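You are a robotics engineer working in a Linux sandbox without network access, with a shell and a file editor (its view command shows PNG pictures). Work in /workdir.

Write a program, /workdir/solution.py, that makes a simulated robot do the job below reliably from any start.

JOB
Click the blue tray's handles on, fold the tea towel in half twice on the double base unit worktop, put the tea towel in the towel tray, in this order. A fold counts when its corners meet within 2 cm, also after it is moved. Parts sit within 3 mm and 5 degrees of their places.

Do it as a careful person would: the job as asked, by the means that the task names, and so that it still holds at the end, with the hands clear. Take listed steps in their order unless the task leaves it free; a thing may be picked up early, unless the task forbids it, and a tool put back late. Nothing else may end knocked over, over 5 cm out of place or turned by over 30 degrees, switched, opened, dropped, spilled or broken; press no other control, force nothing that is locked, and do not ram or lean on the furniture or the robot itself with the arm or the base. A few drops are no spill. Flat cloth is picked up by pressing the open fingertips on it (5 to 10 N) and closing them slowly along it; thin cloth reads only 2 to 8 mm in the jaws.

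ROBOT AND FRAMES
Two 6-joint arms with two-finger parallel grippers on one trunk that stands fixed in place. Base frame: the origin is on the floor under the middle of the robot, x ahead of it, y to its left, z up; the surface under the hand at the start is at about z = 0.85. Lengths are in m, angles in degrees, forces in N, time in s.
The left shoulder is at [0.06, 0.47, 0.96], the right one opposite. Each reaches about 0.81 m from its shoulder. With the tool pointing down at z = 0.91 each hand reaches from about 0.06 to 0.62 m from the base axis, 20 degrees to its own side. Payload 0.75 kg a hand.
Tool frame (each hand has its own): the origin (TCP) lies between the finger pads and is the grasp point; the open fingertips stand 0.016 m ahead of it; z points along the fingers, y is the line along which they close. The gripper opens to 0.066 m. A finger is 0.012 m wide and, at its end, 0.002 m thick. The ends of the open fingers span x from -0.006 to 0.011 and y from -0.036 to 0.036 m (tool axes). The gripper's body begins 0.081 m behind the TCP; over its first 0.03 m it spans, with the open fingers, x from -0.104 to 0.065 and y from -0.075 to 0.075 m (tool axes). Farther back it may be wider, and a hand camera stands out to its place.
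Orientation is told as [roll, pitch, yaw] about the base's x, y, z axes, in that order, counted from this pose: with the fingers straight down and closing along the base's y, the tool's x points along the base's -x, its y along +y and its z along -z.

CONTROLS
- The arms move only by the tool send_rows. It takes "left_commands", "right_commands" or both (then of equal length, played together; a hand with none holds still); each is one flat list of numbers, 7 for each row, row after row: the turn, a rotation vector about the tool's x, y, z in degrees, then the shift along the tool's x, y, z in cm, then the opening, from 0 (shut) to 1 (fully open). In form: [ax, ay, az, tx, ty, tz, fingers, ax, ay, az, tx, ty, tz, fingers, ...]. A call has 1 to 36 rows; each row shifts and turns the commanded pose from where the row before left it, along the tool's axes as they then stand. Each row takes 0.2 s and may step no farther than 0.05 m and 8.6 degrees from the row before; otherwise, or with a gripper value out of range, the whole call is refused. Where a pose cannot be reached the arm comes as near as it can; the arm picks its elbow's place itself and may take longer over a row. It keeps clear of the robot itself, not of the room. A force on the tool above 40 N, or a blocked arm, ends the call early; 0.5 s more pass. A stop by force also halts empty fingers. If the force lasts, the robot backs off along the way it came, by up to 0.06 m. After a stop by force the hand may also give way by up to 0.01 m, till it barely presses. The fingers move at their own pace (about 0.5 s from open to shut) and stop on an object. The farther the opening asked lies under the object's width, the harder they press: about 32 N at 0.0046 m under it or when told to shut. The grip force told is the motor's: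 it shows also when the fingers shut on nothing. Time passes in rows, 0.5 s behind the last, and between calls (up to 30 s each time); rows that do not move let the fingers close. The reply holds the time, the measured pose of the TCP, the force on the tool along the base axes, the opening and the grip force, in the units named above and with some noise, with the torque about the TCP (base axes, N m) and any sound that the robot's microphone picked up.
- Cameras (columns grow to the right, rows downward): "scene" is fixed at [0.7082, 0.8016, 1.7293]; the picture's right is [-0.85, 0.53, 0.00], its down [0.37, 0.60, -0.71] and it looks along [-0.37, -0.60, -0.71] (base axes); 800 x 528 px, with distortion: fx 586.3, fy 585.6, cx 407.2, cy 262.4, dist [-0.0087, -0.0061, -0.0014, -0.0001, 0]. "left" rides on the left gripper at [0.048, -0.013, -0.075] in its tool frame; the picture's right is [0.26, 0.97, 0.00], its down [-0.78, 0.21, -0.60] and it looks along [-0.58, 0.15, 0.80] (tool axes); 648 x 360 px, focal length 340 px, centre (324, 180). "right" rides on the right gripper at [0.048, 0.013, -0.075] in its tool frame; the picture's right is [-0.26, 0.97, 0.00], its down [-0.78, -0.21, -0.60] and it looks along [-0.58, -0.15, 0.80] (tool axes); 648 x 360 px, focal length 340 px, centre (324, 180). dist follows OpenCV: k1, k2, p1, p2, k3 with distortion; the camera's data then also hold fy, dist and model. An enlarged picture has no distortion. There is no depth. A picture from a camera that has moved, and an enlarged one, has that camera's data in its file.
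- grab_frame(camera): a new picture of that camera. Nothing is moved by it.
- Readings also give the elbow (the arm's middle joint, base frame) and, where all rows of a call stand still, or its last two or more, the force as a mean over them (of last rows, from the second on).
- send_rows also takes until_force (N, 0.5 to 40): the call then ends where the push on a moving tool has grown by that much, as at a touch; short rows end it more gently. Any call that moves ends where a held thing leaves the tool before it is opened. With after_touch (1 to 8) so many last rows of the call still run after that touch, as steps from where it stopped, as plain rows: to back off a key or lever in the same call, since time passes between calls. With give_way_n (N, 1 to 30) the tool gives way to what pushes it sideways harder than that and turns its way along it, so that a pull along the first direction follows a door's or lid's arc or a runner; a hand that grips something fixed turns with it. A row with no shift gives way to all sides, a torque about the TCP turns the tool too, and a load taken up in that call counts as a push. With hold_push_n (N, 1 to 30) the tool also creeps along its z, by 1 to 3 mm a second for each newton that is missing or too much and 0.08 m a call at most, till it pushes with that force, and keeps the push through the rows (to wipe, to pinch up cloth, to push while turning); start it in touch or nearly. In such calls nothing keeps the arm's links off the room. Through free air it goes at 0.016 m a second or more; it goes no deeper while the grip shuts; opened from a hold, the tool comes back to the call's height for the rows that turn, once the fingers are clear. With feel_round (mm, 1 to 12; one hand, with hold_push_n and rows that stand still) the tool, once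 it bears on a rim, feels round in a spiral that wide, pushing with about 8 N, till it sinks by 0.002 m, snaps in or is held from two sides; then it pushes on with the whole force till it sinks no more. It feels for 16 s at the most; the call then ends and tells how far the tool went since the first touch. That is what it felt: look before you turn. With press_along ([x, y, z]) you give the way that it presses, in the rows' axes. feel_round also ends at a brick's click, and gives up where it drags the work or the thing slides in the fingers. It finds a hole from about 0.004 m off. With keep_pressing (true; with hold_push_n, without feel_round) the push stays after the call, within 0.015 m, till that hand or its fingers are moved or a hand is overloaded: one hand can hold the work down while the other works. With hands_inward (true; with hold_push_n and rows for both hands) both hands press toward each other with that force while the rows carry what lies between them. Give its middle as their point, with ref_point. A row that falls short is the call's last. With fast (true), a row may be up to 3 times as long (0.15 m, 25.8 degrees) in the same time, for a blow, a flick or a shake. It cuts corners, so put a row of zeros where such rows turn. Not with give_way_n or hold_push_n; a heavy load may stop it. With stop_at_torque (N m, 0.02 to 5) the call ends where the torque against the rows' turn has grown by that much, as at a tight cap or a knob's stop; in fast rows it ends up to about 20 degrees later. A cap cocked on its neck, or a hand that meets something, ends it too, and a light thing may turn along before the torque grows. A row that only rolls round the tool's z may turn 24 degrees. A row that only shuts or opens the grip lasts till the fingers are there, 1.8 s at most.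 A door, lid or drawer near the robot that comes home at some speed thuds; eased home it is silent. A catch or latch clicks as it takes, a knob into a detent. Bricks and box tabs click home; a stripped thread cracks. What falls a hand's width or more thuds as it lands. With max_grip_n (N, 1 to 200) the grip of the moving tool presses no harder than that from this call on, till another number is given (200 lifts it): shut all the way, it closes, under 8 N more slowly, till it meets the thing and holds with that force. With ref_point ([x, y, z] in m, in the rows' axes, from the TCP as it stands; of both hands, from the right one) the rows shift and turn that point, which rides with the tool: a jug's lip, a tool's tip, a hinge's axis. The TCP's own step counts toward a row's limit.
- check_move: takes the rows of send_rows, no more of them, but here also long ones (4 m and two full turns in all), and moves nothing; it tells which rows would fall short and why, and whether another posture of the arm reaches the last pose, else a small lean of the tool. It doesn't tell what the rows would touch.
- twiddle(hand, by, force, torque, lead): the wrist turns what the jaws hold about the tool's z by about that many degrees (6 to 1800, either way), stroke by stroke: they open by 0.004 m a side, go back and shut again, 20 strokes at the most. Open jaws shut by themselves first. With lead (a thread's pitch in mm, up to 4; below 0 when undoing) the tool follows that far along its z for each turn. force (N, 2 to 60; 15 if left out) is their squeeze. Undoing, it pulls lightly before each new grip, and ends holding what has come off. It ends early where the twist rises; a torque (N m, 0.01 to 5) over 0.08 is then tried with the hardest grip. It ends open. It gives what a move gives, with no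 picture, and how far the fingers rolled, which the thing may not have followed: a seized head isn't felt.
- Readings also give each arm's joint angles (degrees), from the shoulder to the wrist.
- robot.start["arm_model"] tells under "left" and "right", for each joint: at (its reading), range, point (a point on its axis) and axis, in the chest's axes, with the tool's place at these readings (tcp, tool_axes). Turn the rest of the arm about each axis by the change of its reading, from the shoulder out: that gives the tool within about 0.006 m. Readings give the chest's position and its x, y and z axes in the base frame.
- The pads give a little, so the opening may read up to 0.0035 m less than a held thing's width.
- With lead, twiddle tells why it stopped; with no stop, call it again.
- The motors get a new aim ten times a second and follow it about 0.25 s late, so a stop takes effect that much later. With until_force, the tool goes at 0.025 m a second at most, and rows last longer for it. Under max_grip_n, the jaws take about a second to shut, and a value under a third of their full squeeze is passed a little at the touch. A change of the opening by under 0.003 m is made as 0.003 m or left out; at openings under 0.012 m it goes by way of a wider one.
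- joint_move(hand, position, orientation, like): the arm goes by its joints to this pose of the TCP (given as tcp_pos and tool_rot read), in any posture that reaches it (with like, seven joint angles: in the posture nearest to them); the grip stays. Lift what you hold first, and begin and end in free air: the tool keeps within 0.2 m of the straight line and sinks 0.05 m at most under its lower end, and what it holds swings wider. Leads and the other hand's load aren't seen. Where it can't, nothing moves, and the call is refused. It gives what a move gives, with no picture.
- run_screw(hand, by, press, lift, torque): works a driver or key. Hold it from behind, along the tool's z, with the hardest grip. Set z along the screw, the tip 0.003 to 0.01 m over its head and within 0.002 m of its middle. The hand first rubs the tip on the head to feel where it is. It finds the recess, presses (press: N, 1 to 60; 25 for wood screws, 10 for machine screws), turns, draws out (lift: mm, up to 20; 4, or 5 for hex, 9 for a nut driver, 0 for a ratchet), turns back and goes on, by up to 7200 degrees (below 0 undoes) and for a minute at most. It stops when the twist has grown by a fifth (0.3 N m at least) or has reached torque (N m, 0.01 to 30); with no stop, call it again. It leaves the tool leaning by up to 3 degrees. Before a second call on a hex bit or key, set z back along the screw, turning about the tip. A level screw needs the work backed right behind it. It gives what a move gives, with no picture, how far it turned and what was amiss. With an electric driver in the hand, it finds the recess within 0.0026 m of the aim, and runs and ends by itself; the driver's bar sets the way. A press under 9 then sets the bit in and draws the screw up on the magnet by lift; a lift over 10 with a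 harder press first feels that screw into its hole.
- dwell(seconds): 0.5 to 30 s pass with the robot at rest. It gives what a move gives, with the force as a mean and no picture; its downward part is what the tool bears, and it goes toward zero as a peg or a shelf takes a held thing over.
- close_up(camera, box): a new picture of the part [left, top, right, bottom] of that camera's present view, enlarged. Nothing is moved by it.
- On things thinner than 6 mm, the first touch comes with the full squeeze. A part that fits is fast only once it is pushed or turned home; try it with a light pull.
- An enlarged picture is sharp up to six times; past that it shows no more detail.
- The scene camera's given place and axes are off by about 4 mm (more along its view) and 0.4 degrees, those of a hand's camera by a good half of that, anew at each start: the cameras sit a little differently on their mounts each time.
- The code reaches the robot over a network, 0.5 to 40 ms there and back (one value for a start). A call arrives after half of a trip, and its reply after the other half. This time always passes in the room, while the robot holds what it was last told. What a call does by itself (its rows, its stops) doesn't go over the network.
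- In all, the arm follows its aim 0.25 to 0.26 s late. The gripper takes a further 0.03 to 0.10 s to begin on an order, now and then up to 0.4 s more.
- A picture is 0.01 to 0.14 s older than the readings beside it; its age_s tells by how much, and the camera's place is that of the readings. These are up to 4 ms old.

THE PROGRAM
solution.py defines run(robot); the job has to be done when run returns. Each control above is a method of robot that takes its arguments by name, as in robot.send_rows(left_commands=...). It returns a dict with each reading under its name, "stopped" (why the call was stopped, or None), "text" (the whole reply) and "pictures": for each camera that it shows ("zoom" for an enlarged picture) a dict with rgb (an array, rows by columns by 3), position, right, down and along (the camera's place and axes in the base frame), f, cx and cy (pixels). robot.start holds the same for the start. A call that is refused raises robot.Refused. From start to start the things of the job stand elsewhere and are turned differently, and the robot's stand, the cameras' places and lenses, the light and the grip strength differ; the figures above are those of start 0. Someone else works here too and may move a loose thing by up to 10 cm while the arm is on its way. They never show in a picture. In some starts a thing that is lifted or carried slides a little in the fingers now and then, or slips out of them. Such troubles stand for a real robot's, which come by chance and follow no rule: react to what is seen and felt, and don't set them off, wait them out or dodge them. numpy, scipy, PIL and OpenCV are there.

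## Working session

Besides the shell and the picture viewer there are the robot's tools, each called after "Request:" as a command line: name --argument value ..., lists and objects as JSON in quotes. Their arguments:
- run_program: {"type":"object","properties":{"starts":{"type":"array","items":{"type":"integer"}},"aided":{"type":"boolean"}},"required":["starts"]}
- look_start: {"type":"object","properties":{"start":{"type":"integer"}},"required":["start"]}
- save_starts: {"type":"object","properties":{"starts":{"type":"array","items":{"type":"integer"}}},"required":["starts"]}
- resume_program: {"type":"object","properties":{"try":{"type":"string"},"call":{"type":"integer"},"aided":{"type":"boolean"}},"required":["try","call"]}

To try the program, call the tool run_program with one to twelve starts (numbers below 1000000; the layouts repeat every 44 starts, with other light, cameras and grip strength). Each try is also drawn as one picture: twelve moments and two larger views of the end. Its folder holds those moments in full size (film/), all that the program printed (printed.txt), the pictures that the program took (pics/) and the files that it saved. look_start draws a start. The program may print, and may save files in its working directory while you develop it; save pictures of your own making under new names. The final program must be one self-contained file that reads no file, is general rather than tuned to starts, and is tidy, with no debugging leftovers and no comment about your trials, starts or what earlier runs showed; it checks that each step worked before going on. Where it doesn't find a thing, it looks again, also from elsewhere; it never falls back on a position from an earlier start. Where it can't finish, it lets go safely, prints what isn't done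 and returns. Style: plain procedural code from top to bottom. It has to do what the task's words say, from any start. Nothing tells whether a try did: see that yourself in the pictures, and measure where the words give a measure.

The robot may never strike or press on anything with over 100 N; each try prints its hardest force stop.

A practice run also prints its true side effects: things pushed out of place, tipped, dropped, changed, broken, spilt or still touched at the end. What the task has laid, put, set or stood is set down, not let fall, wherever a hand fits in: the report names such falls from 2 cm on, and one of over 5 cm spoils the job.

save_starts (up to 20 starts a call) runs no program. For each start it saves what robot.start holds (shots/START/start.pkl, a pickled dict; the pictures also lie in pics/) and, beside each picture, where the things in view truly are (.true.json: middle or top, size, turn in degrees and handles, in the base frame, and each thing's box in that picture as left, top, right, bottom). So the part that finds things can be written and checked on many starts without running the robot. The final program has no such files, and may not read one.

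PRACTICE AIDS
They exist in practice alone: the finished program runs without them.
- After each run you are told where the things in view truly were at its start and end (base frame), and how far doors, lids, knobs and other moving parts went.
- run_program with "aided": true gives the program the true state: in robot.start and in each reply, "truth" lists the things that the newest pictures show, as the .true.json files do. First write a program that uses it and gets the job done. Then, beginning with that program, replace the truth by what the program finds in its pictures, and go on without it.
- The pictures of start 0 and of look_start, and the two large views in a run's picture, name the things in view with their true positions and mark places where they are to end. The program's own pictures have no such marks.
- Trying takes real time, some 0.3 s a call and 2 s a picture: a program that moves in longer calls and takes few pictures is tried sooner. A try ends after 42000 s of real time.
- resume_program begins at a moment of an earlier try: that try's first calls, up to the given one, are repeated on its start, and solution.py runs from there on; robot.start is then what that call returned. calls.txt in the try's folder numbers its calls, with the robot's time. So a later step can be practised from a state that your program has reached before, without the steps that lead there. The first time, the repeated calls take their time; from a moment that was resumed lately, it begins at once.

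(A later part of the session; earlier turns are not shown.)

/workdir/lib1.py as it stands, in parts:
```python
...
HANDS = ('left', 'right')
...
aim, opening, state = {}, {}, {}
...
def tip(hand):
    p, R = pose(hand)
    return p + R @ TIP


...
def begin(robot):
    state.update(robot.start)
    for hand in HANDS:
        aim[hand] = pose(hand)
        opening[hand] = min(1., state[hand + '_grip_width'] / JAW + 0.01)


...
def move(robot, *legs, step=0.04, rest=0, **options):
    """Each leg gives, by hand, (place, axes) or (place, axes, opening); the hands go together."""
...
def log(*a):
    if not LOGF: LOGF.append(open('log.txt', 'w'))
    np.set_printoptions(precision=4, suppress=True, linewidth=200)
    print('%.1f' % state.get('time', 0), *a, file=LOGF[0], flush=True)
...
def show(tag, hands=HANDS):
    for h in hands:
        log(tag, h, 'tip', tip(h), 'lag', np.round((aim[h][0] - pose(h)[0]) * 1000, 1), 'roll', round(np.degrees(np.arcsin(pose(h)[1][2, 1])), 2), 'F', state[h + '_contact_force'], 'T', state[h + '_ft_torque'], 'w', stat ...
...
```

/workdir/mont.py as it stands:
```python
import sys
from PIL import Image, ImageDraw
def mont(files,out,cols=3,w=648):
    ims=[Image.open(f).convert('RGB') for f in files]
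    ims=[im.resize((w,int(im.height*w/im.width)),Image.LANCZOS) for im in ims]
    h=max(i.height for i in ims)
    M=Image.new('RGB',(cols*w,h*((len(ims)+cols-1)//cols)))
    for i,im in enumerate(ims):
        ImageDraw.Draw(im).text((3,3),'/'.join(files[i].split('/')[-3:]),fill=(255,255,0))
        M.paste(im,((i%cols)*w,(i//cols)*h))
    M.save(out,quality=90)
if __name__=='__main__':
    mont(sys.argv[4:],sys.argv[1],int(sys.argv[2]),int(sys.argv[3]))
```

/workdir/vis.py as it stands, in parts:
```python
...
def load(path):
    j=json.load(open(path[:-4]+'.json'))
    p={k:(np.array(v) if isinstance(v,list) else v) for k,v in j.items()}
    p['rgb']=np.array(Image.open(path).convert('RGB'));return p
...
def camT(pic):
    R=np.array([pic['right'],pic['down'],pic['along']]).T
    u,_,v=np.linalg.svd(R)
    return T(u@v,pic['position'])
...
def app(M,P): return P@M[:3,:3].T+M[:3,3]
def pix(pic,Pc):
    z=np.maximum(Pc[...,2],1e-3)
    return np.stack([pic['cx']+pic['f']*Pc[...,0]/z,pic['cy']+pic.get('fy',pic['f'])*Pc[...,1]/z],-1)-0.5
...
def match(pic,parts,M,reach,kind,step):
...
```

```bash
cd /workdir; for s in 0 44 88 132 176 220; do echo == $s; grep -E "LEVEL|shut|FOLD|RESYNC|down TOWEL|down2 TOWEL" runs/010_start$s/log.txt | sed -E 's/TOWEL \[\[.*\]\] L/L/; s/tip \[.*roll/roll/' | cut -c1-190; done; ls runs/010_start0/pics | head -30
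```

```text
== 0
3.2    RESYNC right None [-0.0006 -0.0286  0.0029] 7.2 
7.5 LEVEL left roll -0.17103628891891168 z0 0.8507829337193011
7.5 LEVEL right roll -0.703009952547568 z0 0.8532932203486889
15.1    RESYNC left stopped in row 7 (right hand): the held thing left the tool; the commanded pose is now the measured one [ 0.0053 -0.0051  0.0151] 2.2 stopped in row 7 (right hand): the h
15.1    RESYNC right stopped in row 7 (right hand): the held thing left the tool; the commanded pose is now the measured one [0.0018 0.0139 0.0248] 3.4 stopped in row 7 (right hand): the hel
15.1 shut left roll 1.3 F [2.7, -1.4, 0.9] T [0.05, 0.07, 0.02] w 0.0 9.0 stopped in row 7 (right hand): the held thing left the tool; the commanded pose is now the measured one
15.1 shut right roll -2.68 F [-4.2, -3.8, 0.4] T [0.06, -0.05, 0.04] w 0.002 21.6 stopped in row 7 (right hand): the held thing left the tool; the commanded pose is now the measured one
17.1    RESYNC left None [-0.0005  0.0004 -0.035 ] 1.0 
17.9    RESYNC left None [ 0.0766 -0.0007  0.0948] 0.7 
17.9    RESYNC right None [ 0.0647 -0.0002  0.0767] 1.2 
20.8 down L [286. -28.  -4.] R [ 23. -48.   7.] max 288 {'centre': [0.421, 0.036, 0.859], 'top_z': 0.886, 'lies_open': 0.54}
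23.9 FOLD1 L [286. -28.  -4.] R [ 24. -46.   9.] max 287 {'centre': [0.423, 0.035, 0.858], 'top_z': 0.885, 'lies_open': 0.55}
29.9 LEVEL left roll -0.22899441126693854 z0 0.8503634740147192
41.8 shut left roll -1.29 F [1.0, -1.6, 13.8] T [0.02, 0.11, 0.02] w 0.0027 12.8 
48.2    RESYNC left None [0.0097 0.0275 0.022 ] 0.8 
48.2 down2 L [ 63. 114.   2.] R [ 59.  -4. -15.] max 130 {'centre': [0.376, 0.015, 0.869], 'top_z': 0.901, 'lies_open': 0.25}
49.2    RESYNC left None [-0.0013  0.0032 -0.0608] 1.0 
52.0 FOLD2 L [ 63. 113.   1.] R [ 59.  -6. -15.] max 129 {'centre': [0.376, 0.017, 0.867], 'top_z': 0.901, 'lies_open': 0.25}
== 44
3.2    RESYNC right None [-0.0031 -0.022   0.0006] 8.1 
7.4 LEVEL left roll -0.253078367801683 z0 0.8508339248710421
7.4 LEVEL right roll -0.9123840719209255 z0 0.8534917037811586
12.8 shut left roll 0.9 F [-1.4, 2.2, 16.1] T [0.11, 0.03, -0.03] w 0.002 28.0 
12.8 shut right roll -2.86 F [1.8, 2.3, 14.5] T [-0.06, 0.1, 0.03] w 0.0018 27.6 
15.7    RESYNC left None [ 0.0745 -0.0018  0.0758] 0.9 
15.7    RESYNC right None [ 0.0593 -0.0012  0.0774] 1.2 
18.4 down L [ 3. 23. -3.] R [73. 32.  1.] max 385 {'centre': [0.376, 0.099, 0.853], 'top_z': 0.872, 'lies_open': 0.54}
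22.0 FOLD1 L [ 2. 24. -3.] R [73. 34.  1.] max 386 {'centre': [0.379, 0.097, 0.853], 'top_z': 0.869, 'lies_open': 0.56}
28.2 LEVEL left roll -0.01227266221767376 z0 0.8507952867677018
38.2 shut left roll -0.99 F [0.7, 0.4, 13.3] T [0.07, 0.14, -0.06] w 0.0072 13.8 
44.7 down2 L [49. 29.  3.] R [-18.  82.   1.] max 85 {'centre': [0.363, 0.057, 0.861], 'top_z': 0.877, 'lies_open': 0.26}
46.4    RESYNC left None [ 0.0047  0.006  -0.039 ] 0.8 
49.0 FOLD2 L [48. 30.  2.] R [-19.  83.   1.] max 86 {'centre': [0.362, 0.058, 0.862], 'top_z': 0.881, 'lies_open': 0.26}
== 88
3.2    RESYNC right None [-0.0068 -0.0207  0.0037] 7.7 
7.4 LEVEL left roll -0.04677245490825761 z0 0.8506791026420385
7.4 LEVEL right roll -0.9382047466293043 z0 0.8533790412203153
19.0 shut left roll 1.1 F [-3.3, 2.0, 14.3] T [-0.04, 0.03, -0.07] w 0.0032 6.6 
19.0 shut right roll -2.77 F [-3.2, -2.2, 12.8] T [0.08, 0.0, -0.08] w 0.0025 4.7 
22.0    RESYNC left None [ 0.0742 -0.0006  0.0764] 0.9 
22.0    RESYNC right None [0.0595 0.0002 0.079 ] 0.7 
24.6 down L [  3. -30.  -1.] R [ 28. -20.   4.] max 388 {'centre': [0.377, 0.096, 0.854], 'top_z': 0.878, 'lies_open': 0.53}
27.7 FOLD1 L [  3. -30.  -1.] R [ 30. -19.   4.] max 386 {'centre': [0.378, 0.096, 0.853], 'top_z': 0.867, 'lies_open': 0.56}
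34.1 LEVEL left roll -0.04814822236068515 z0 0.8509197414478635
51.2 shut left roll -1.39 F [1.7, -0.2, 13.2] T [0.06, 0.12, 0.01] w 0.0047 7.1 
57.9 down2 L [ 36. -11.  -4.] R [ 10. -57.  -7.] max 65 {'centre': [0.375, 0.035, 0.858], 'top_z': 0.886, 'lies_open': 0.27}
62.1 FOLD2 L [ 35. -12.  -3.] R [ 10. -58.  -6.] max 66 {'centre': [0.375, 0.034, 0.858], 'top_z': 0.88, 'lies_open': 0.28}
== 132
3.2    RESYNC right None [-0.0166 -0.0139  0.0056] 7.4 
7.4 LEVEL left roll 0.018275818008049435 z0 0.8507620473386752
7.4 LEVEL right roll -0.9116596054923035 z0 0.8534610187142992
18.4    RESYNC left stopped in row 7 (right hand): the held thing left the tool; the commanded pose is now the measured one [ 0.0063 -0.0057  0.0162] 2.8 stopped in row 7 (right hand): the h
18.4    RESYNC right stopped in row 7 (right hand): the held thing left the tool; the commanded pose is now the measured one [0.0098 0.0092 0.0273] 3.7 stopped in row 7 (right hand): the hel
18.4 shut left roll 1.9 F [0.6, -0.6, 2.3] T [0.05, -0.06, 0.0] w 0.0 9.8 stopped in row 7 (right hand): the held thing left the tool; the commanded pose is now the measured one
18.4 shut right roll -2.94 F [2.7, 1.4, 2.3] T [-0.03, 0.08, 0.01] w 0.0043 0.8 stopped in row 7 (right hand): the held thing left the tool; the commanded pose is now the measured one
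25.7 down L [264. -91.  -4.] R [ -2. -35. -15.] max 279 {'centre': [0.419, 0.027, 0.861], 'top_z': 0.9, 'lies_open': 0.41}
27.5    RESYNC right None [-0.0033  0.0001 -0.0437] 0.9 
29.4 FOLD1 L [ 258. -104.   -4.] R [ -1. -38. -14.] max 278 {'centre': [0.412, 0.022, 0.861], 'top_z': 0.894, 'lies_open': 0.42}
31.7    RESYNC left None [-0.0228  0.05   -0.0081] 5.6 
32.9    RESYNC left None [-0.0173  0.0447  0.0758] 6.5 
33.8    RESYNC left None [-0.0153  0.0362  0.0796] 5.2 
35.0    RESYNC left None [-0.0115  0.0282  0.0818] 3.8 
37.1 LEVEL left roll -65.08755996308466 z0 0.8887236761804037
40.6    RESYNC left None [ 0.0064 -0.005   0.053 ] 2.9 
41.9    RESYNC left stopped in row 5 (left hand): the force on the tool passed its limit at 40 N (the readings are from after the stop); the commanded pose is now the measured one [-0.0005  
41.9 shut left roll -67.51 F [0.4, -0.3, 0.6] T [0.06, -0.01, -0.04] w 0.02 0.1 stops so far: 1, the hardest at 40 N | stopped in row 5 (left hand): the force on the tool passed its limit at
48.0 down2 L [ 183. -134.   -4.] R [ 82. -28.   2.] max 227 {'centre': [0.431, -0.022, 0.86], 'top_z': 0.884, 'lies_open': 0.32}
52.8 FOLD2 L [ 182. -139.   -4.] R [ 79. -28.   2.] max 229 {'centre': [0.423, -0.021, 0.861], 'top_z': 0.885, 'lies_open': 0.32}
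== 176
3.2    RESYNC right None [-0.0154 -0.0134  0.0056] 7.6 
7.4 LEVEL left roll -0.04912701804282048 z0 0.8510105913016744
7.4 LEVEL right roll -0.9812981451413834 z0 0.8532587983518577
13.5 shut left roll 1.1 F [0.2, -0.2, 14.4] T [0.03, 0.1, 0.02] w 0.0022 23.3 
13.5 shut right roll -3.04 F [-1.6, -1.0, 14.7] T [-0.03, 0.07, -0.08] w 0.0022 23.0 
16.6    RESYNC left None [ 0.0789 -0.0021  0.0779] 18.7 
16.6    RESYNC right None [0.0643 0.003  0.0724] 18.1 
19.3 down L [-15.   4.   0.] R [21. -2.  0.] max 363 {'centre': [0.375, 0.096, 0.854], 'top_z': 0.877, 'lies_open': 0.5}
23.1 FOLD1 L [-16.   3.   0.] R [22. -2.  0.] max 363 {'centre': [0.375, 0.096, 0.853], 'top_z': 0.871, 'lies_open': 0.53}
29.3 LEVEL left roll -0.2542155632177222 z0 0.8507485074818678
34.2 shut left roll -0.99 F [0.0, 3.8, 10.6] T [-0.02, 0.02, -0.09] w 0.0029 23.1 
39.7    RESYNC left None [0.0011 0.0925 0.0826] 9.6 
39.7 down2 L [-10.   5.   1.] R [ 10. -47.  -3.] max 48 {'centre': [0.382, 0.08, 0.885], 'top_z': 0.96, 'lies_open': 0.18}
40.7    RESYNC left None [-0.0006  0.0014 -0.0573] 0.4 
42.8 FOLD2 L [-13.   5.   1.] R [ 10. -48.  -3.] max 49 {'centre': [0.383, 0.057, 0.858], 'top_z': 0.881, 'lies_open': 0.27}
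== 220
3.2    RESYNC right None [-0.0063 -0.0173 -0.002 ] 5.7 
7.5 LEVEL left roll -0.3625563456471737 z0 0.8508583278296573
7.5 LEVEL right roll -0.7496833117635492 z0 0.8532236320640672
17.3 shut left roll 1.3 F [1.8, -0.3, 15.3] T [0.07, 0.11, 0.06] w 0.0034 4.0 
17.3 shut right roll -2.76 F [1.6, 2.4, 15.3] T [-0.08, 0.12, -0.01] w 0.0025 3.6 
19.5    RESYNC right None [-0.0002  0.0019 -0.0408] 1.2 
20.3    RESYNC left None [0.0749 0.0007 0.0762] 1.0 
20.3    RESYNC right None [0.0626 0.0027 0.0664] 1.3 
22.9 down L [-11.  21.  -3.] R [59. 30.  1.] max 384 {'centre': [0.379, 0.097, 0.853], 'top_z': 0.871, 'lies_open': 0.53}
26.1 FOLD1 L [-8. 21. -3.] R [58. 32.  1.] max 383 {'centre': [0.381, 0.097, 0.853], 'top_z': 0.87, 'lies_open': 0.55}
32.5 LEVEL left roll 0.057529533505469785 z0 0.8508635142174658
41.4 shut left roll -0.89 F [1.3, 0.0, 11.2] T [0.06, 0.08, 0.0] w 0.0034 3.8 
48.1 down2 L [-6. 10. -1.] R [ 44. -79.  -8.] max 91 {'centre': [0.38, 0.046, 0.857], 'top_z': 0.89, 'lies_open': 0.28}
49.1    RESYNC left None [ 0.0037  0.0058 -0.0584] 1.4 
51.9 FOLD2 L [-5. 10. -1.] R [ 44. -80.  -2.] max 91 {'centre': [0.378, 0.047, 0.857], 'top_z': 0.889, 'lies_open': 0.28}
000_left.json
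000_left.png
000_right.json
000_right.png
000_scene.json
000_scene.png
011_zoom.json
011_zoom.png
013_zoom.json
013_zoom.png
015_zoom.json
015_zoom.png
018_zoom.json
018_zoom.png
021_zoom.json
021_zoom.png
033_zoom.json
033_zoom.png
035_zoom.json
035_zoom.png
038_zoom.json
038_zoom.png
041_zoom.json
041_zoom.png
```

```bash
cd /workdir; cut -c1-230 runs/010_start176/log.txt | sed -E 's/TOWEL \[\[.*\]\] L/L/' | head -32; cut -c1-200 runs/010_start176/calls.txt | head -24
```

```text
3.2    RESYNC right None [-0.0154 -0.0134  0.0056] 7.6 
5.2 above left tip [0.4572 0.2253 0.8739] lag [-0.9  0.5 -4. ] roll 5.98 F [1.4, -1.0, 2.2] T [0.02, 0.05, -0.02] w 0.0659 0.1 
5.2 above right tip [ 0.4627 -0.0158  0.8762] lag [-3.  -1.7 -6.2] roll 5.63 F [0.5, -0.1, 2.0] T [-0.09, 0.02, -0.03] w 0.0659 0.1 
6.4 probe left tip [0.4555 0.2254 0.8549] lag [ -2.4   2.1 -11.2] roll 6.48 F [1.5, -1.2, 13.7] T [0.09, 0.62, -0.1] w 0.0659 0.0 
6.4 probe right tip [ 0.4625 -0.0155  0.8565] lag [ -6.6  -5.8 -18.7] roll 4.55 F [3.0, 2.4, 13.6] T [-0.16, -0.32, -0.11] w 0.0653 0.0 
7.4 probe left tip [0.4535 0.2248 0.8539] lag [ -0.5   2.9 -10.2] roll -4.99 F [-5.3, 2.4, 7.9] T [0.06, -0.36, 0.06] w 0.0659 0.1 
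7.4 probe right tip [ 0.4611 -0.0156  0.8567] lag [ -5.8  -5.8 -18.8] roll -6.84 F [2.9, 1.5, 13.2] T [-0.01, 0.52, 0.03] w 0.0659 0.0 
7.4 LEVEL left roll -0.04912701804282048 z0 0.8510105913016744
7.4 LEVEL right roll -0.9812981451413834 z0 0.8532587983518577
9.4 press left tip [0.4557 0.2253 0.8512] lag [ -3.8   2.8 -15. ] roll 0.6 F [1.0, -0.8, 15.6] T [0.09, 0.48, -0.04] w 0.0403 0.8 
9.4 press right tip [ 0.4613 -0.0155  0.8533] lag [ -7.4  -8.  -26. ] roll -2.77 F [0.5, 0.5, 17.3] T [-0.19, 0.3, 0.02] w 0.04 0.4 
13.5 shut left tip [0.4557 0.2224 0.851 ] lag [ -3.7   5.7 -14.8] roll 1.1 F [0.2, -0.2, 14.4] T [0.03, 0.1, 0.02] w 0.0022 23.3 
13.5 shut right tip [ 0.4615 -0.0143  0.8539] lag [ -7.5  -9.1 -26.6] roll -3.04 F [-1.6, -1.0, 14.7] T [-0.03, 0.07, -0.08] w 0.0022 23.0 
13.5 pinched L [248.  11.  -4.] R [235.  11.  -2.] max 452 {'centre': [0.467, 0.099, 0.853], 'top_z': 0.873, 'lies_open': 0.85}
15.8 up left tip [0.4532 0.2236 1.0088] lag [ 2.7  2.3 31.2] roll -1.59 F [-1.5, 0.0, -2.8] T [-0.08, -0.1, 0.06] w 0.0022 23.3 
15.8 up right tip [ 0.4557 -0.0155  1.0054] lag [ 3.9 -2.  34.6] roll -0.94 F [-1.7, 0.5, -0.1] T [0.03, -0.07, 0.01] w 0.0022 22.9 
15.8 up L [38. 27. 26.] R [ 30.  -5. -18.] max 355 {'centre': [0.455, 0.1, 0.948], 'top_z': 1.019, 'lies_open': 0.11}
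16.6    RESYNC left None [ 0.0789 -0.0021  0.0779] 18.7 
16.6    RESYNC right None [0.0643 0.003  0.0724] 18.1 
16.6 half L [25. 22. 29.] R [ 22.  -8. -18.] max 353 {'centre': [0.463, 0.1, 0.95], 'top_z': 1.022, 'lies_open': 0.12}
19.3 down left tip [0.3138 0.2215 0.8615] lag [-5.2  2.4 -5.5] roll 30.93 F [0.7, -1.9, 2.0] T [0.06, 0.04, -0.02] w 0.0022 22.4 
19.3 down right tip [ 0.3177 -0.0184  0.8597] lag [-5.9 -1.  -3.6] roll -31.5 F [2.5, 4.5, 1.4] T [-0.03, 0.04, 0.01] w 0.0022 22.7 
19.3 down L [-15.   4.   0.] R [21. -2.  0.] max 363 {'centre': [0.375, 0.096, 0.854], 'top_z': 0.877, 'lies_open': 0.5}
23.1 FOLD1 L [-16.   3.   0.] R [22. -2.  0.] max 363 {'centre': [0.375, 0.096, 0.853], 'top_z': 0.871, 'lies_open': 0.53}
27.2 above left tip [0.3784 0.1064 0.8746] lag [-8.1 -3.8 -2.6] roll 5.67 F [0.7, -0.4, 2.6] T [0.04, 0.1, -0.05] w 0.0656 0.1 
28.4 probe left tip [0.3723 0.1031 0.854 ] lag [-11.8  -2.9  -7.2] roll 5.27 F [2.1, -2.0, 10.7] T [-0.28, 0.15, -0.08] w 0.065 0.1 
29.3 probe left tip [0.3726 0.1031 0.8541] lag [-12.1  -2.4  -7.2] roll -5.96 F [2.9, -2.3, 10.9] T [0.46, 0.12, 0.04] w 0.0659 0.3 
29.3 LEVEL left roll -0.2542155632177222 z0 0.8507485074818678
31.1 press left tip [0.3732 0.106  0.8509] lag [-14.3  -3.8 -12.2] roll -0.89 F [1.7, 0.0, 13.1] T [0.26, 0.25, -0.01] w 0.04 0.9 
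34.2 shut left tip [0.3725 0.1055 0.8509] lag [-13.5  -3.3 -12.2] roll -0.99 F [0.0, 3.8, 10.6] T [-0.02, 0.02, -0.09] w 0.0029 23.1 
34.2 pinched2 L [-15.   1.   1.] R [25.  6.  0.] max 331 {'centre': [0.375, 0.086, 0.855], 'top_z': 0.892, 'lies_open': 0.48}
36.7 up2 left tip [0.374  0.1052 1.0682] lag [-3.8 -2.5  3.8] roll 0.1 F [-5.6, 6.7, -3.2] T [-0.04, -0.01, 0.03] w 0.0029 23.3 
1 3.2 s send_rows
2 4.5 s send_rows
3 5.2 s send_rows
4 6.4 s send_rows
5 7.4 s send_rows
6 8.1 s send_rows
7 9.4 s send_rows
8 13.5 s send_rows
9 13.5 s close_up
10 15.8 s send_rows
11 15.8 s close_up
12 16.6 s send_rows
13 16.6 s close_up
14 19.3 s send_rows
15 19.3 s close_up
16 21.2 s send_rows
17 23.1 s send_rows
18 23.1 s close_up
19 25.4 s send_rows
20 26.5 s send_rows
21 27.2 s send_rows
22 28.4 s send_rows
23 29.3 s send_rows
24 30.0 s send_rows
```

```bash
cd /workdir; python3 mont.py v/a.jpg 3 520 runs/010_start176/pics/*zoom.png
```

```text
(no output)
```

View /workdir/v/a.jpg

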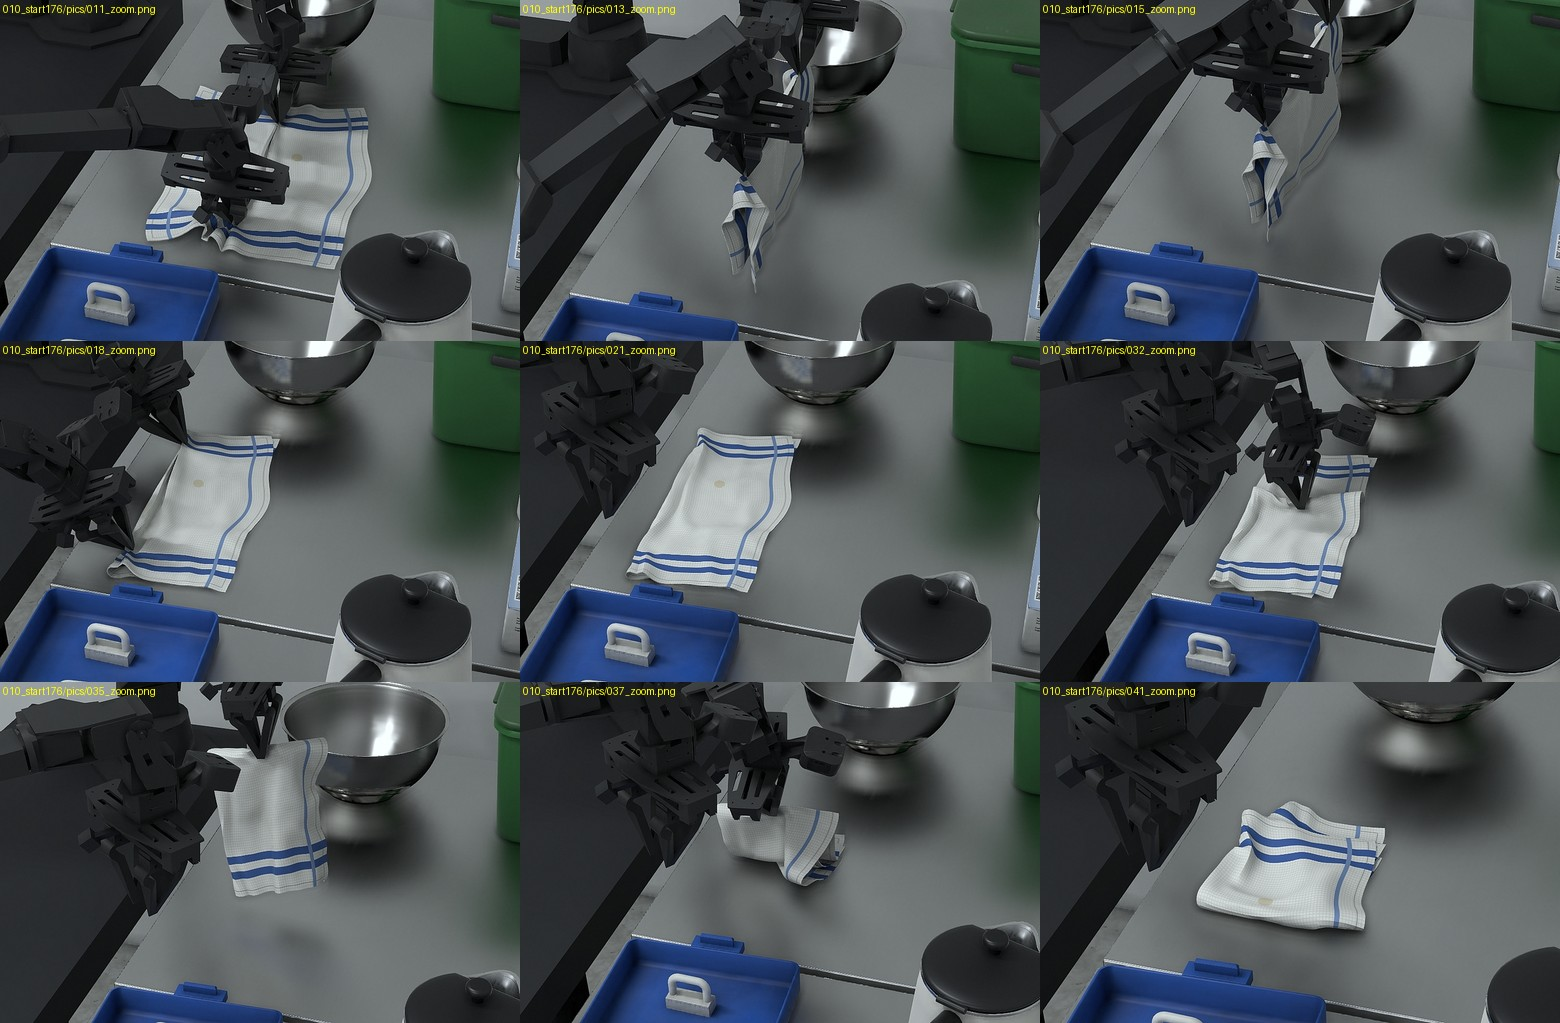

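```bash
cd /workdir; cat > exp2.py <<'E'

def run(robot):
    begin(robot)
    f = robot.send_rows
    def g(**k):
        r = f(**k); log('ROWS', {a: len(b) // 7 for a, b in k.items() if a.endswith('commands')}, '\n' + '\n'.join(l for l in r['text'].split('\n') if not re.match(r'(left|right)_|chest', l)), [k for k in r if not re.match(r'(left|right)_|chest', k)]); return r
    robot.send_rows = g
    T = {h: tip(h) for h in HANDS}
    show('start')
    move(robot, {h: (aim[h][0] + [0.02, 0, 0.01], aim[h][1]) for h in HANDS}, {h: (aim[h][0] + [0.0, 0, -0.01], aim[h][1]) for h in HANDS}, {h: (aim[h][0] + [-0.03, 0, -0.04], aim[h][1]) for h in HANDS}, {h: (aim[h][0] + [-0.07, 0, -0.08], aim[h][1]) for h in HANDS}, step=0.025)
    show('end')
E
cat lib1.py exp2.py > solution.py
```

```text
(no output)
```

Request:
resume_program --try "010_start176" --call 11 --aided true

```text
start 176: the program ran to its end; ended at 17 s after 1 calls; force stops 0; side effects: none; picture: runs/011_start176/film.png
truly, at the start (base frame, m): towel tray middle [0.385, -0.274, 0.876], turned -87.0 degrees; tray handle middle [0.372, -0.22, 0.877], turned -91.0 degrees; tray handle middle [0.377, -0.309, 0.877], turned -83.0 degrees; tea towel middle [0.467, 0.098, 0.851], its own corners [[0.305, 0.292, 0.855], [0.31, -0.071, 0.854], [0.611, -0.084, 0.852], [0.606, 0.28, 0.851]], 100% lying open; double base unit worktop top [0.598, 0.235, 0.85], turned -90.0 degrees; cloth tray top [0.385, -0.274, 0.854], turned -87.0 degrees; kettle switch middle [0.6, -0.319, 0.888], turned to 0.0 degrees (shut 0.0, open 14.0); kettle lid middle [0.709, -0.304, 1.065], turned to -0.0 degrees (shut 0.0, open 82.0)
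truly, at the end (base frame, m): towel tray middle [0.385, -0.274, 0.876], turned -87.0 degrees; tray handle middle [0.372, -0.22, 0.877], turned -91.0 degrees; tray handle middle [0.377, -0.309, 0.877], turned -83.0 degrees; tea towel middle [0.447, 0.114, 0.862], its own corners [[0.433, 0.283, 0.854], [0.433, -0.058, 0.862], [0.449, -0.067, 0.851], [0.457, 0.285, 0.853]], 33% lying open; double base unit worktop top [0.598, 0.235, 0.85], turned -90.0 degrees; cloth tray top [0.385, -0.274, 0.854], turned -87.0 degrees; steel mixing bowl middle [0.43, 0.44, 0.912], turned -90.0 degrees; food waste caddy lid middle [0.729, 0.43, 1.045], turned to -0.0 degrees (shut 0.0, open 108.0); food waste caddy middle [0.73, 0.43, 0.944], turned -90.0 degrees; kettle switch middle [0.6, -0.319, 0.888], turned to 0.0 degrees (shut 0.0, open 14.0); kettle lid middle [0.709, -0.304, 1.065], turned to -0.0 degrees (shut 0.0, open 82.0); kitchen roll middle [0.85, 0.2, 0.965], turned -90.0 degrees; electric kettle middle [0.699, -0.33, 0.964], turned -110.0 degrees; kettle base middle [0.71, -0.3, 0.861], turned -110.0 degrees; food waste caddy handle middle [0.824, 0.43, 1.003], turned to -94.0 degrees (shut -94.0, open 94.0); box of nitrile gloves middle [0.86, 0.02, 0.883], turned -90.0 degrees
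truly, parts that move: kettle switch turns from 0 (shut) to 14 (open) degrees: 0 at the start, 0 to 0 on the way, 0 at the end; kettle lid turns from 0 (shut) to 82 (open) degrees: -0 at the start, -0 to -0 on the way, -0 at the end; food waste caddy lid turns from 0 (shut) to 108 (open) degrees: -0 at the start, -0 to -0 on the way, -0 at the end; food waste caddy handle turns from -94 (shut) to 94 (open) degrees: -94 at the start, -94 to -94 on the way, -94 at the end; top drawer slides from 0 (shut) to 565 (open) mm: 0 at the start, 0 to 0 on the way, 0 at the end
```

```bash
cd /workdir; cut -c1-330 runs/011_start176/log.txt
```

```text
15.8 start left tip [0.453  0.2234 1.0087] lag [0. 0. 0.] roll -1.59 F [-0.8, -1.6, -3.7] T [-0.01, -0.1, 0.05] w 0.0022 23.3 2.41 times; it has an f, cx and cy of its own
15.8 start right tip [ 0.4557 -0.0154  1.0056] lag [0. 0. 0.] roll -0.94 F [-2.5, -0.1, -0.3] T [0.0, -0.08, 0.02] w 0.0022 22.7 2.41 times; it has an f, cx and cy of its own
15.8 ROWS {'left_commands': 8, 'right_commands': 8} 
time: 17.1
right hand out of reach, approached as far as the arm can: row 1 (row 1: the arm is stretched; short by 0.022 m and 0.0 degrees)
left joints allow a turn about the tool's z of: [110.0, -230.0]
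right joints allow a turn about the tool's z of: [220.0, -130.0] ['stopped', 'text', 'time', 'right hand out of reach, approached as far as the arm can', "left joints allow a turn about the tool's z of", "right joints allow a turn about the tool's z of", 'truth', 'pictures']
17.1    RESYNC left None [0.0909 0.0041 0.0997] 1.0 
17.1    RESYNC right None [ 0.0733 -0.0012  0.0687] 1.1 
17.1 end left tip [0.4741 0.2274 1.0283] lag [0. 0. 0.] roll -0.9 F [-8.3, 4.9, -4.5] T [-0.08, -0.02, 0.04] w 0.0026 0.0 
17.1 end right tip [ 0.4588 -0.0167  0.9942] lag [0. 0. 0.] roll -0.19 F [5.9, 5.9, 1.1] T [-0.05, 0.1, -0.09] w 0.0022 0.0 
```

```bash
cd /workdir; for s in 44 88 176 220; do echo == $s; grep -E "pinched TOWEL|up TOWEL|half TOWEL" runs/010_start$s/log.txt | sed -E 's/ L \[.*//' | cut -c1-190; done; python3 mont.py v/a.jpg 3 520 $(for s in 44 88 220; do ls runs/010_start$s/pics/*zoom.png | sed -n '1p;2p;5p'; done)
```

```text
== 44
12.8 pinched TOWEL [[0.297, 0.269, 0.855], [0.357, -0.092, 0.854], [0.625, -0.06, 0.852], [0.557, 0.298, 0.851]]
15.0 up TOWEL [[0.437, 0.269, 0.856], [0.442, -0.086, 0.887], [0.503, -0.058, 0.851], [0.454, 0.272, 0.886]]
15.7 half TOWEL [[0.464, 0.266, 0.857], [0.445, -0.086, 0.893], [0.497, -0.056, 0.851], [0.486, 0.271, 0.89]]
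== 88
19.0 pinched TOWEL [[0.324, 0.28, 0.855], [0.362, -0.084, 0.854], [0.59, -0.09, 0.852], [0.603, 0.274, 0.851]]
21.2 up TOWEL [[0.435, 0.283, 0.883], [0.417, -0.064, 0.896], [0.482, -0.089, 0.885], [0.465, 0.261, 0.855]]
22.0 half TOWEL [[0.45, 0.284, 0.888], [0.429, -0.065, 0.895], [0.485, -0.087, 0.886], [0.478, 0.263, 0.86]]
== 176
13.5 pinched TOWEL [[0.317, 0.28, 0.855], [0.367, -0.082, 0.854], [0.602, -0.071, 0.852], [0.565, 0.291, 0.851]]
15.8 up TOWEL [[0.415, 0.261, 0.868], [0.446, -0.06, 0.879], [0.476, -0.065, 0.861], [0.453, 0.288, 0.894]]
16.6 half TOWEL [[0.444, 0.263, 0.868], [0.444, -0.058, 0.879], [0.466, -0.066, 0.861], [0.469, 0.285, 0.897]]
== 220
17.3 pinched TOWEL [[0.295, 0.27, 0.855], [0.355, -0.091, 0.854], [0.629, -0.05, 0.852], [0.542, 0.3, 0.851]]
19.5 up TOWEL [[0.403, 0.256, 0.854], [0.432, -0.063, 0.873], [0.512, -0.052, 0.851], [0.469, 0.284, 0.892]]
20.3 half TOWEL [[0.419, 0.262, 0.854], [0.438, -0.068, 0.876], [0.51, -0.05, 0.851], [0.495, 0.281, 0.896]]
```

View /workdir/v/a.jpg

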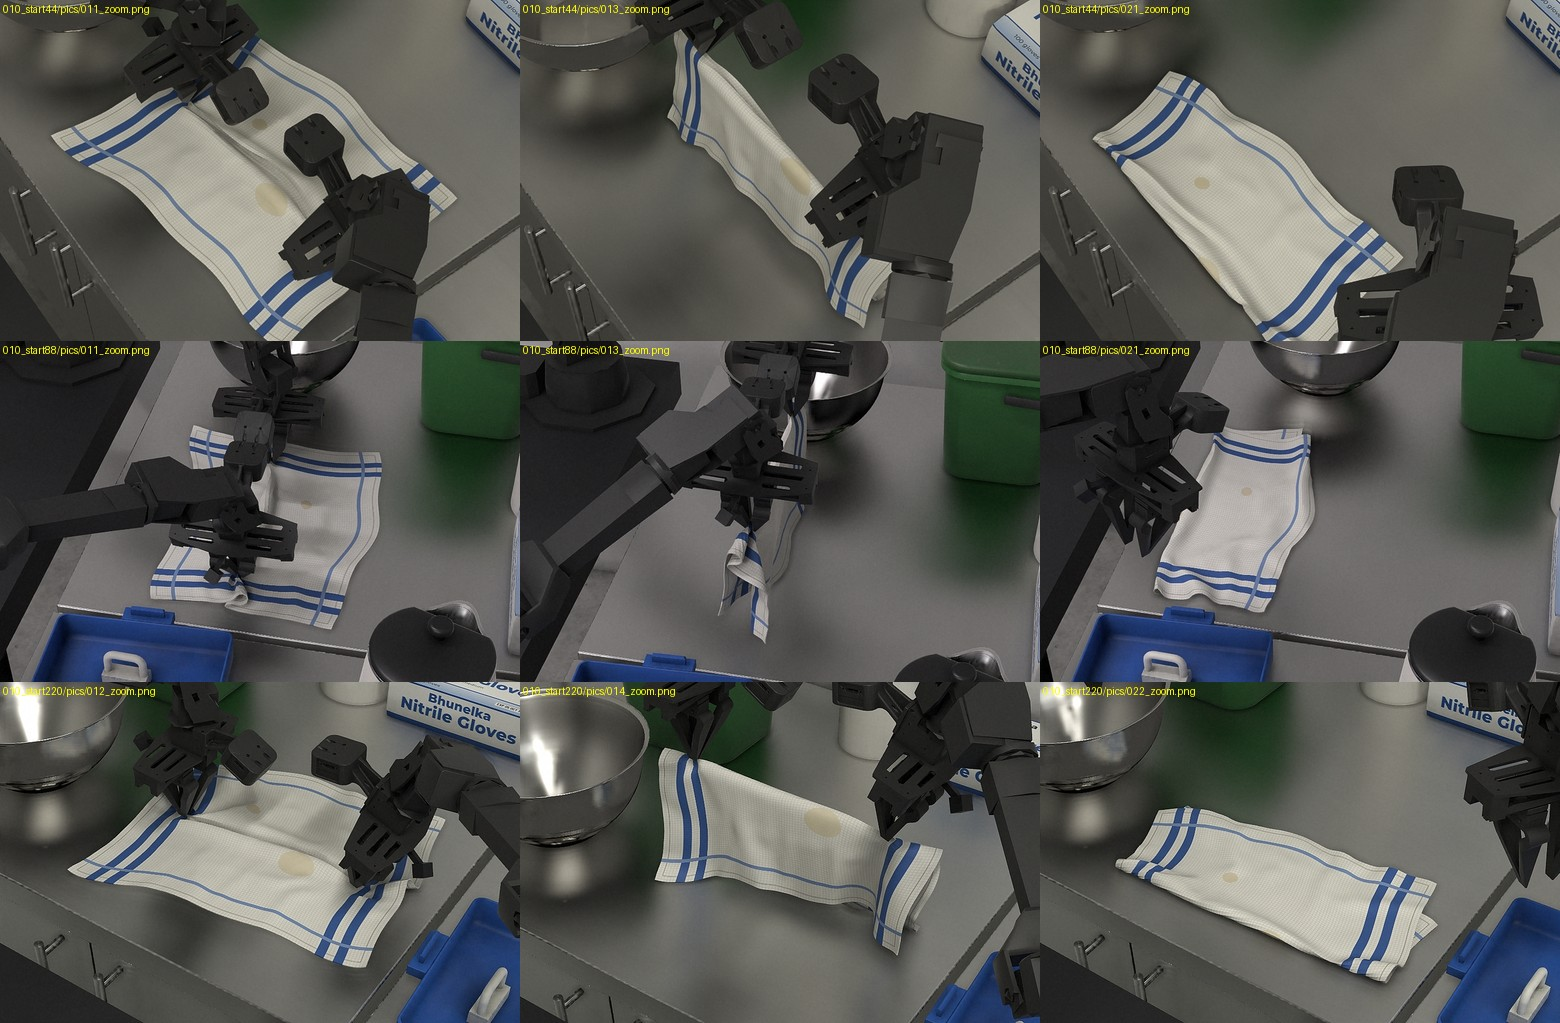

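```bash
cd /workdir; cat > rect.py <<'E'
import sys,numpy as np,cv2
from vis import *
def rectify(pic,x0,x1,y0,y1,res,z=0.852):
    X,Y=np.meshgrid(np.arange(x1,x0,-res),np.arange(y1,y0,-res),indexing='ij')
    P=np.stack([X,Y,0*X+z],-1);uv=pix(pic,app(np.linalg.inv(camT(pic)),P)).astype(np.float32)
    return cv2.remap(pic['rgb'],uv[...,0],uv[...,1],cv2.INTER_CUBIC)
if __name__=='__main__':
    Image.fromarray(rectify(load(sys.argv[1]),0.26,0.66,-0.13,0.34,0.0005)).save('v/a.png')
E
ls runs/00[4-8]*/pics/*zoom.png | head -30 | tr '\n' ' '; python3 mont.py v/a.jpg 2 800 runs/010_start176/pics/011_zoom.png runs/010_start88/pics/011_zoom.png runs/010_start176/pics/041_zoom.png runs/010_start176/pics/035_zoom.png
```

```text
runs/004_start0/pics/012_zoom.png runs/004_start0/pics/015_zoom.png runs/004_start0/pics/019_zoom.png runs/004_start0/pics/022_zoom.png runs/004_start0/pics/025_zoom.png runs/005_start0/pics/007_zoom.png runs/005_start0/pics/010_zoom.png runs/005_start0/pics/013_zoom.png runs/005_start0/pics/017_zoom.png runs/005_start0/pics/021_zoom.png runs/005_start0/pics/036_zoom.png runs/005_start0/pics/039_zoom.png runs/006_start0/pics/007_zoom.png runs/006_start0/pics/010_zoom.png runs/006_start0/pics/013_zoom.png runs/006_start0/pics/017_zoom.png runs/006_start0/pics/021_zoom.png runs/006_start0/pics/036_zoom.png runs/006_start0/pics/039_zoom.png runs/007_start0/pics/016_zoom.png runs/007_start0/pics/018_zoom.png runs/007_start0/pics/020_zoom.png runs/007_start0/pics/023_zoom.png runs/007_start0/pics/025_zoom.png runs/007_start0/pics/030_zoom.png runs/007_start0/pics/032_zoom.png runs/008_start0/pics/009_zoom.png runs/008_start0/pics/011_zoom.png runs/008_start0/pics/013_zoom.png runs/008_start0/pics/016_zoom.png 
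```

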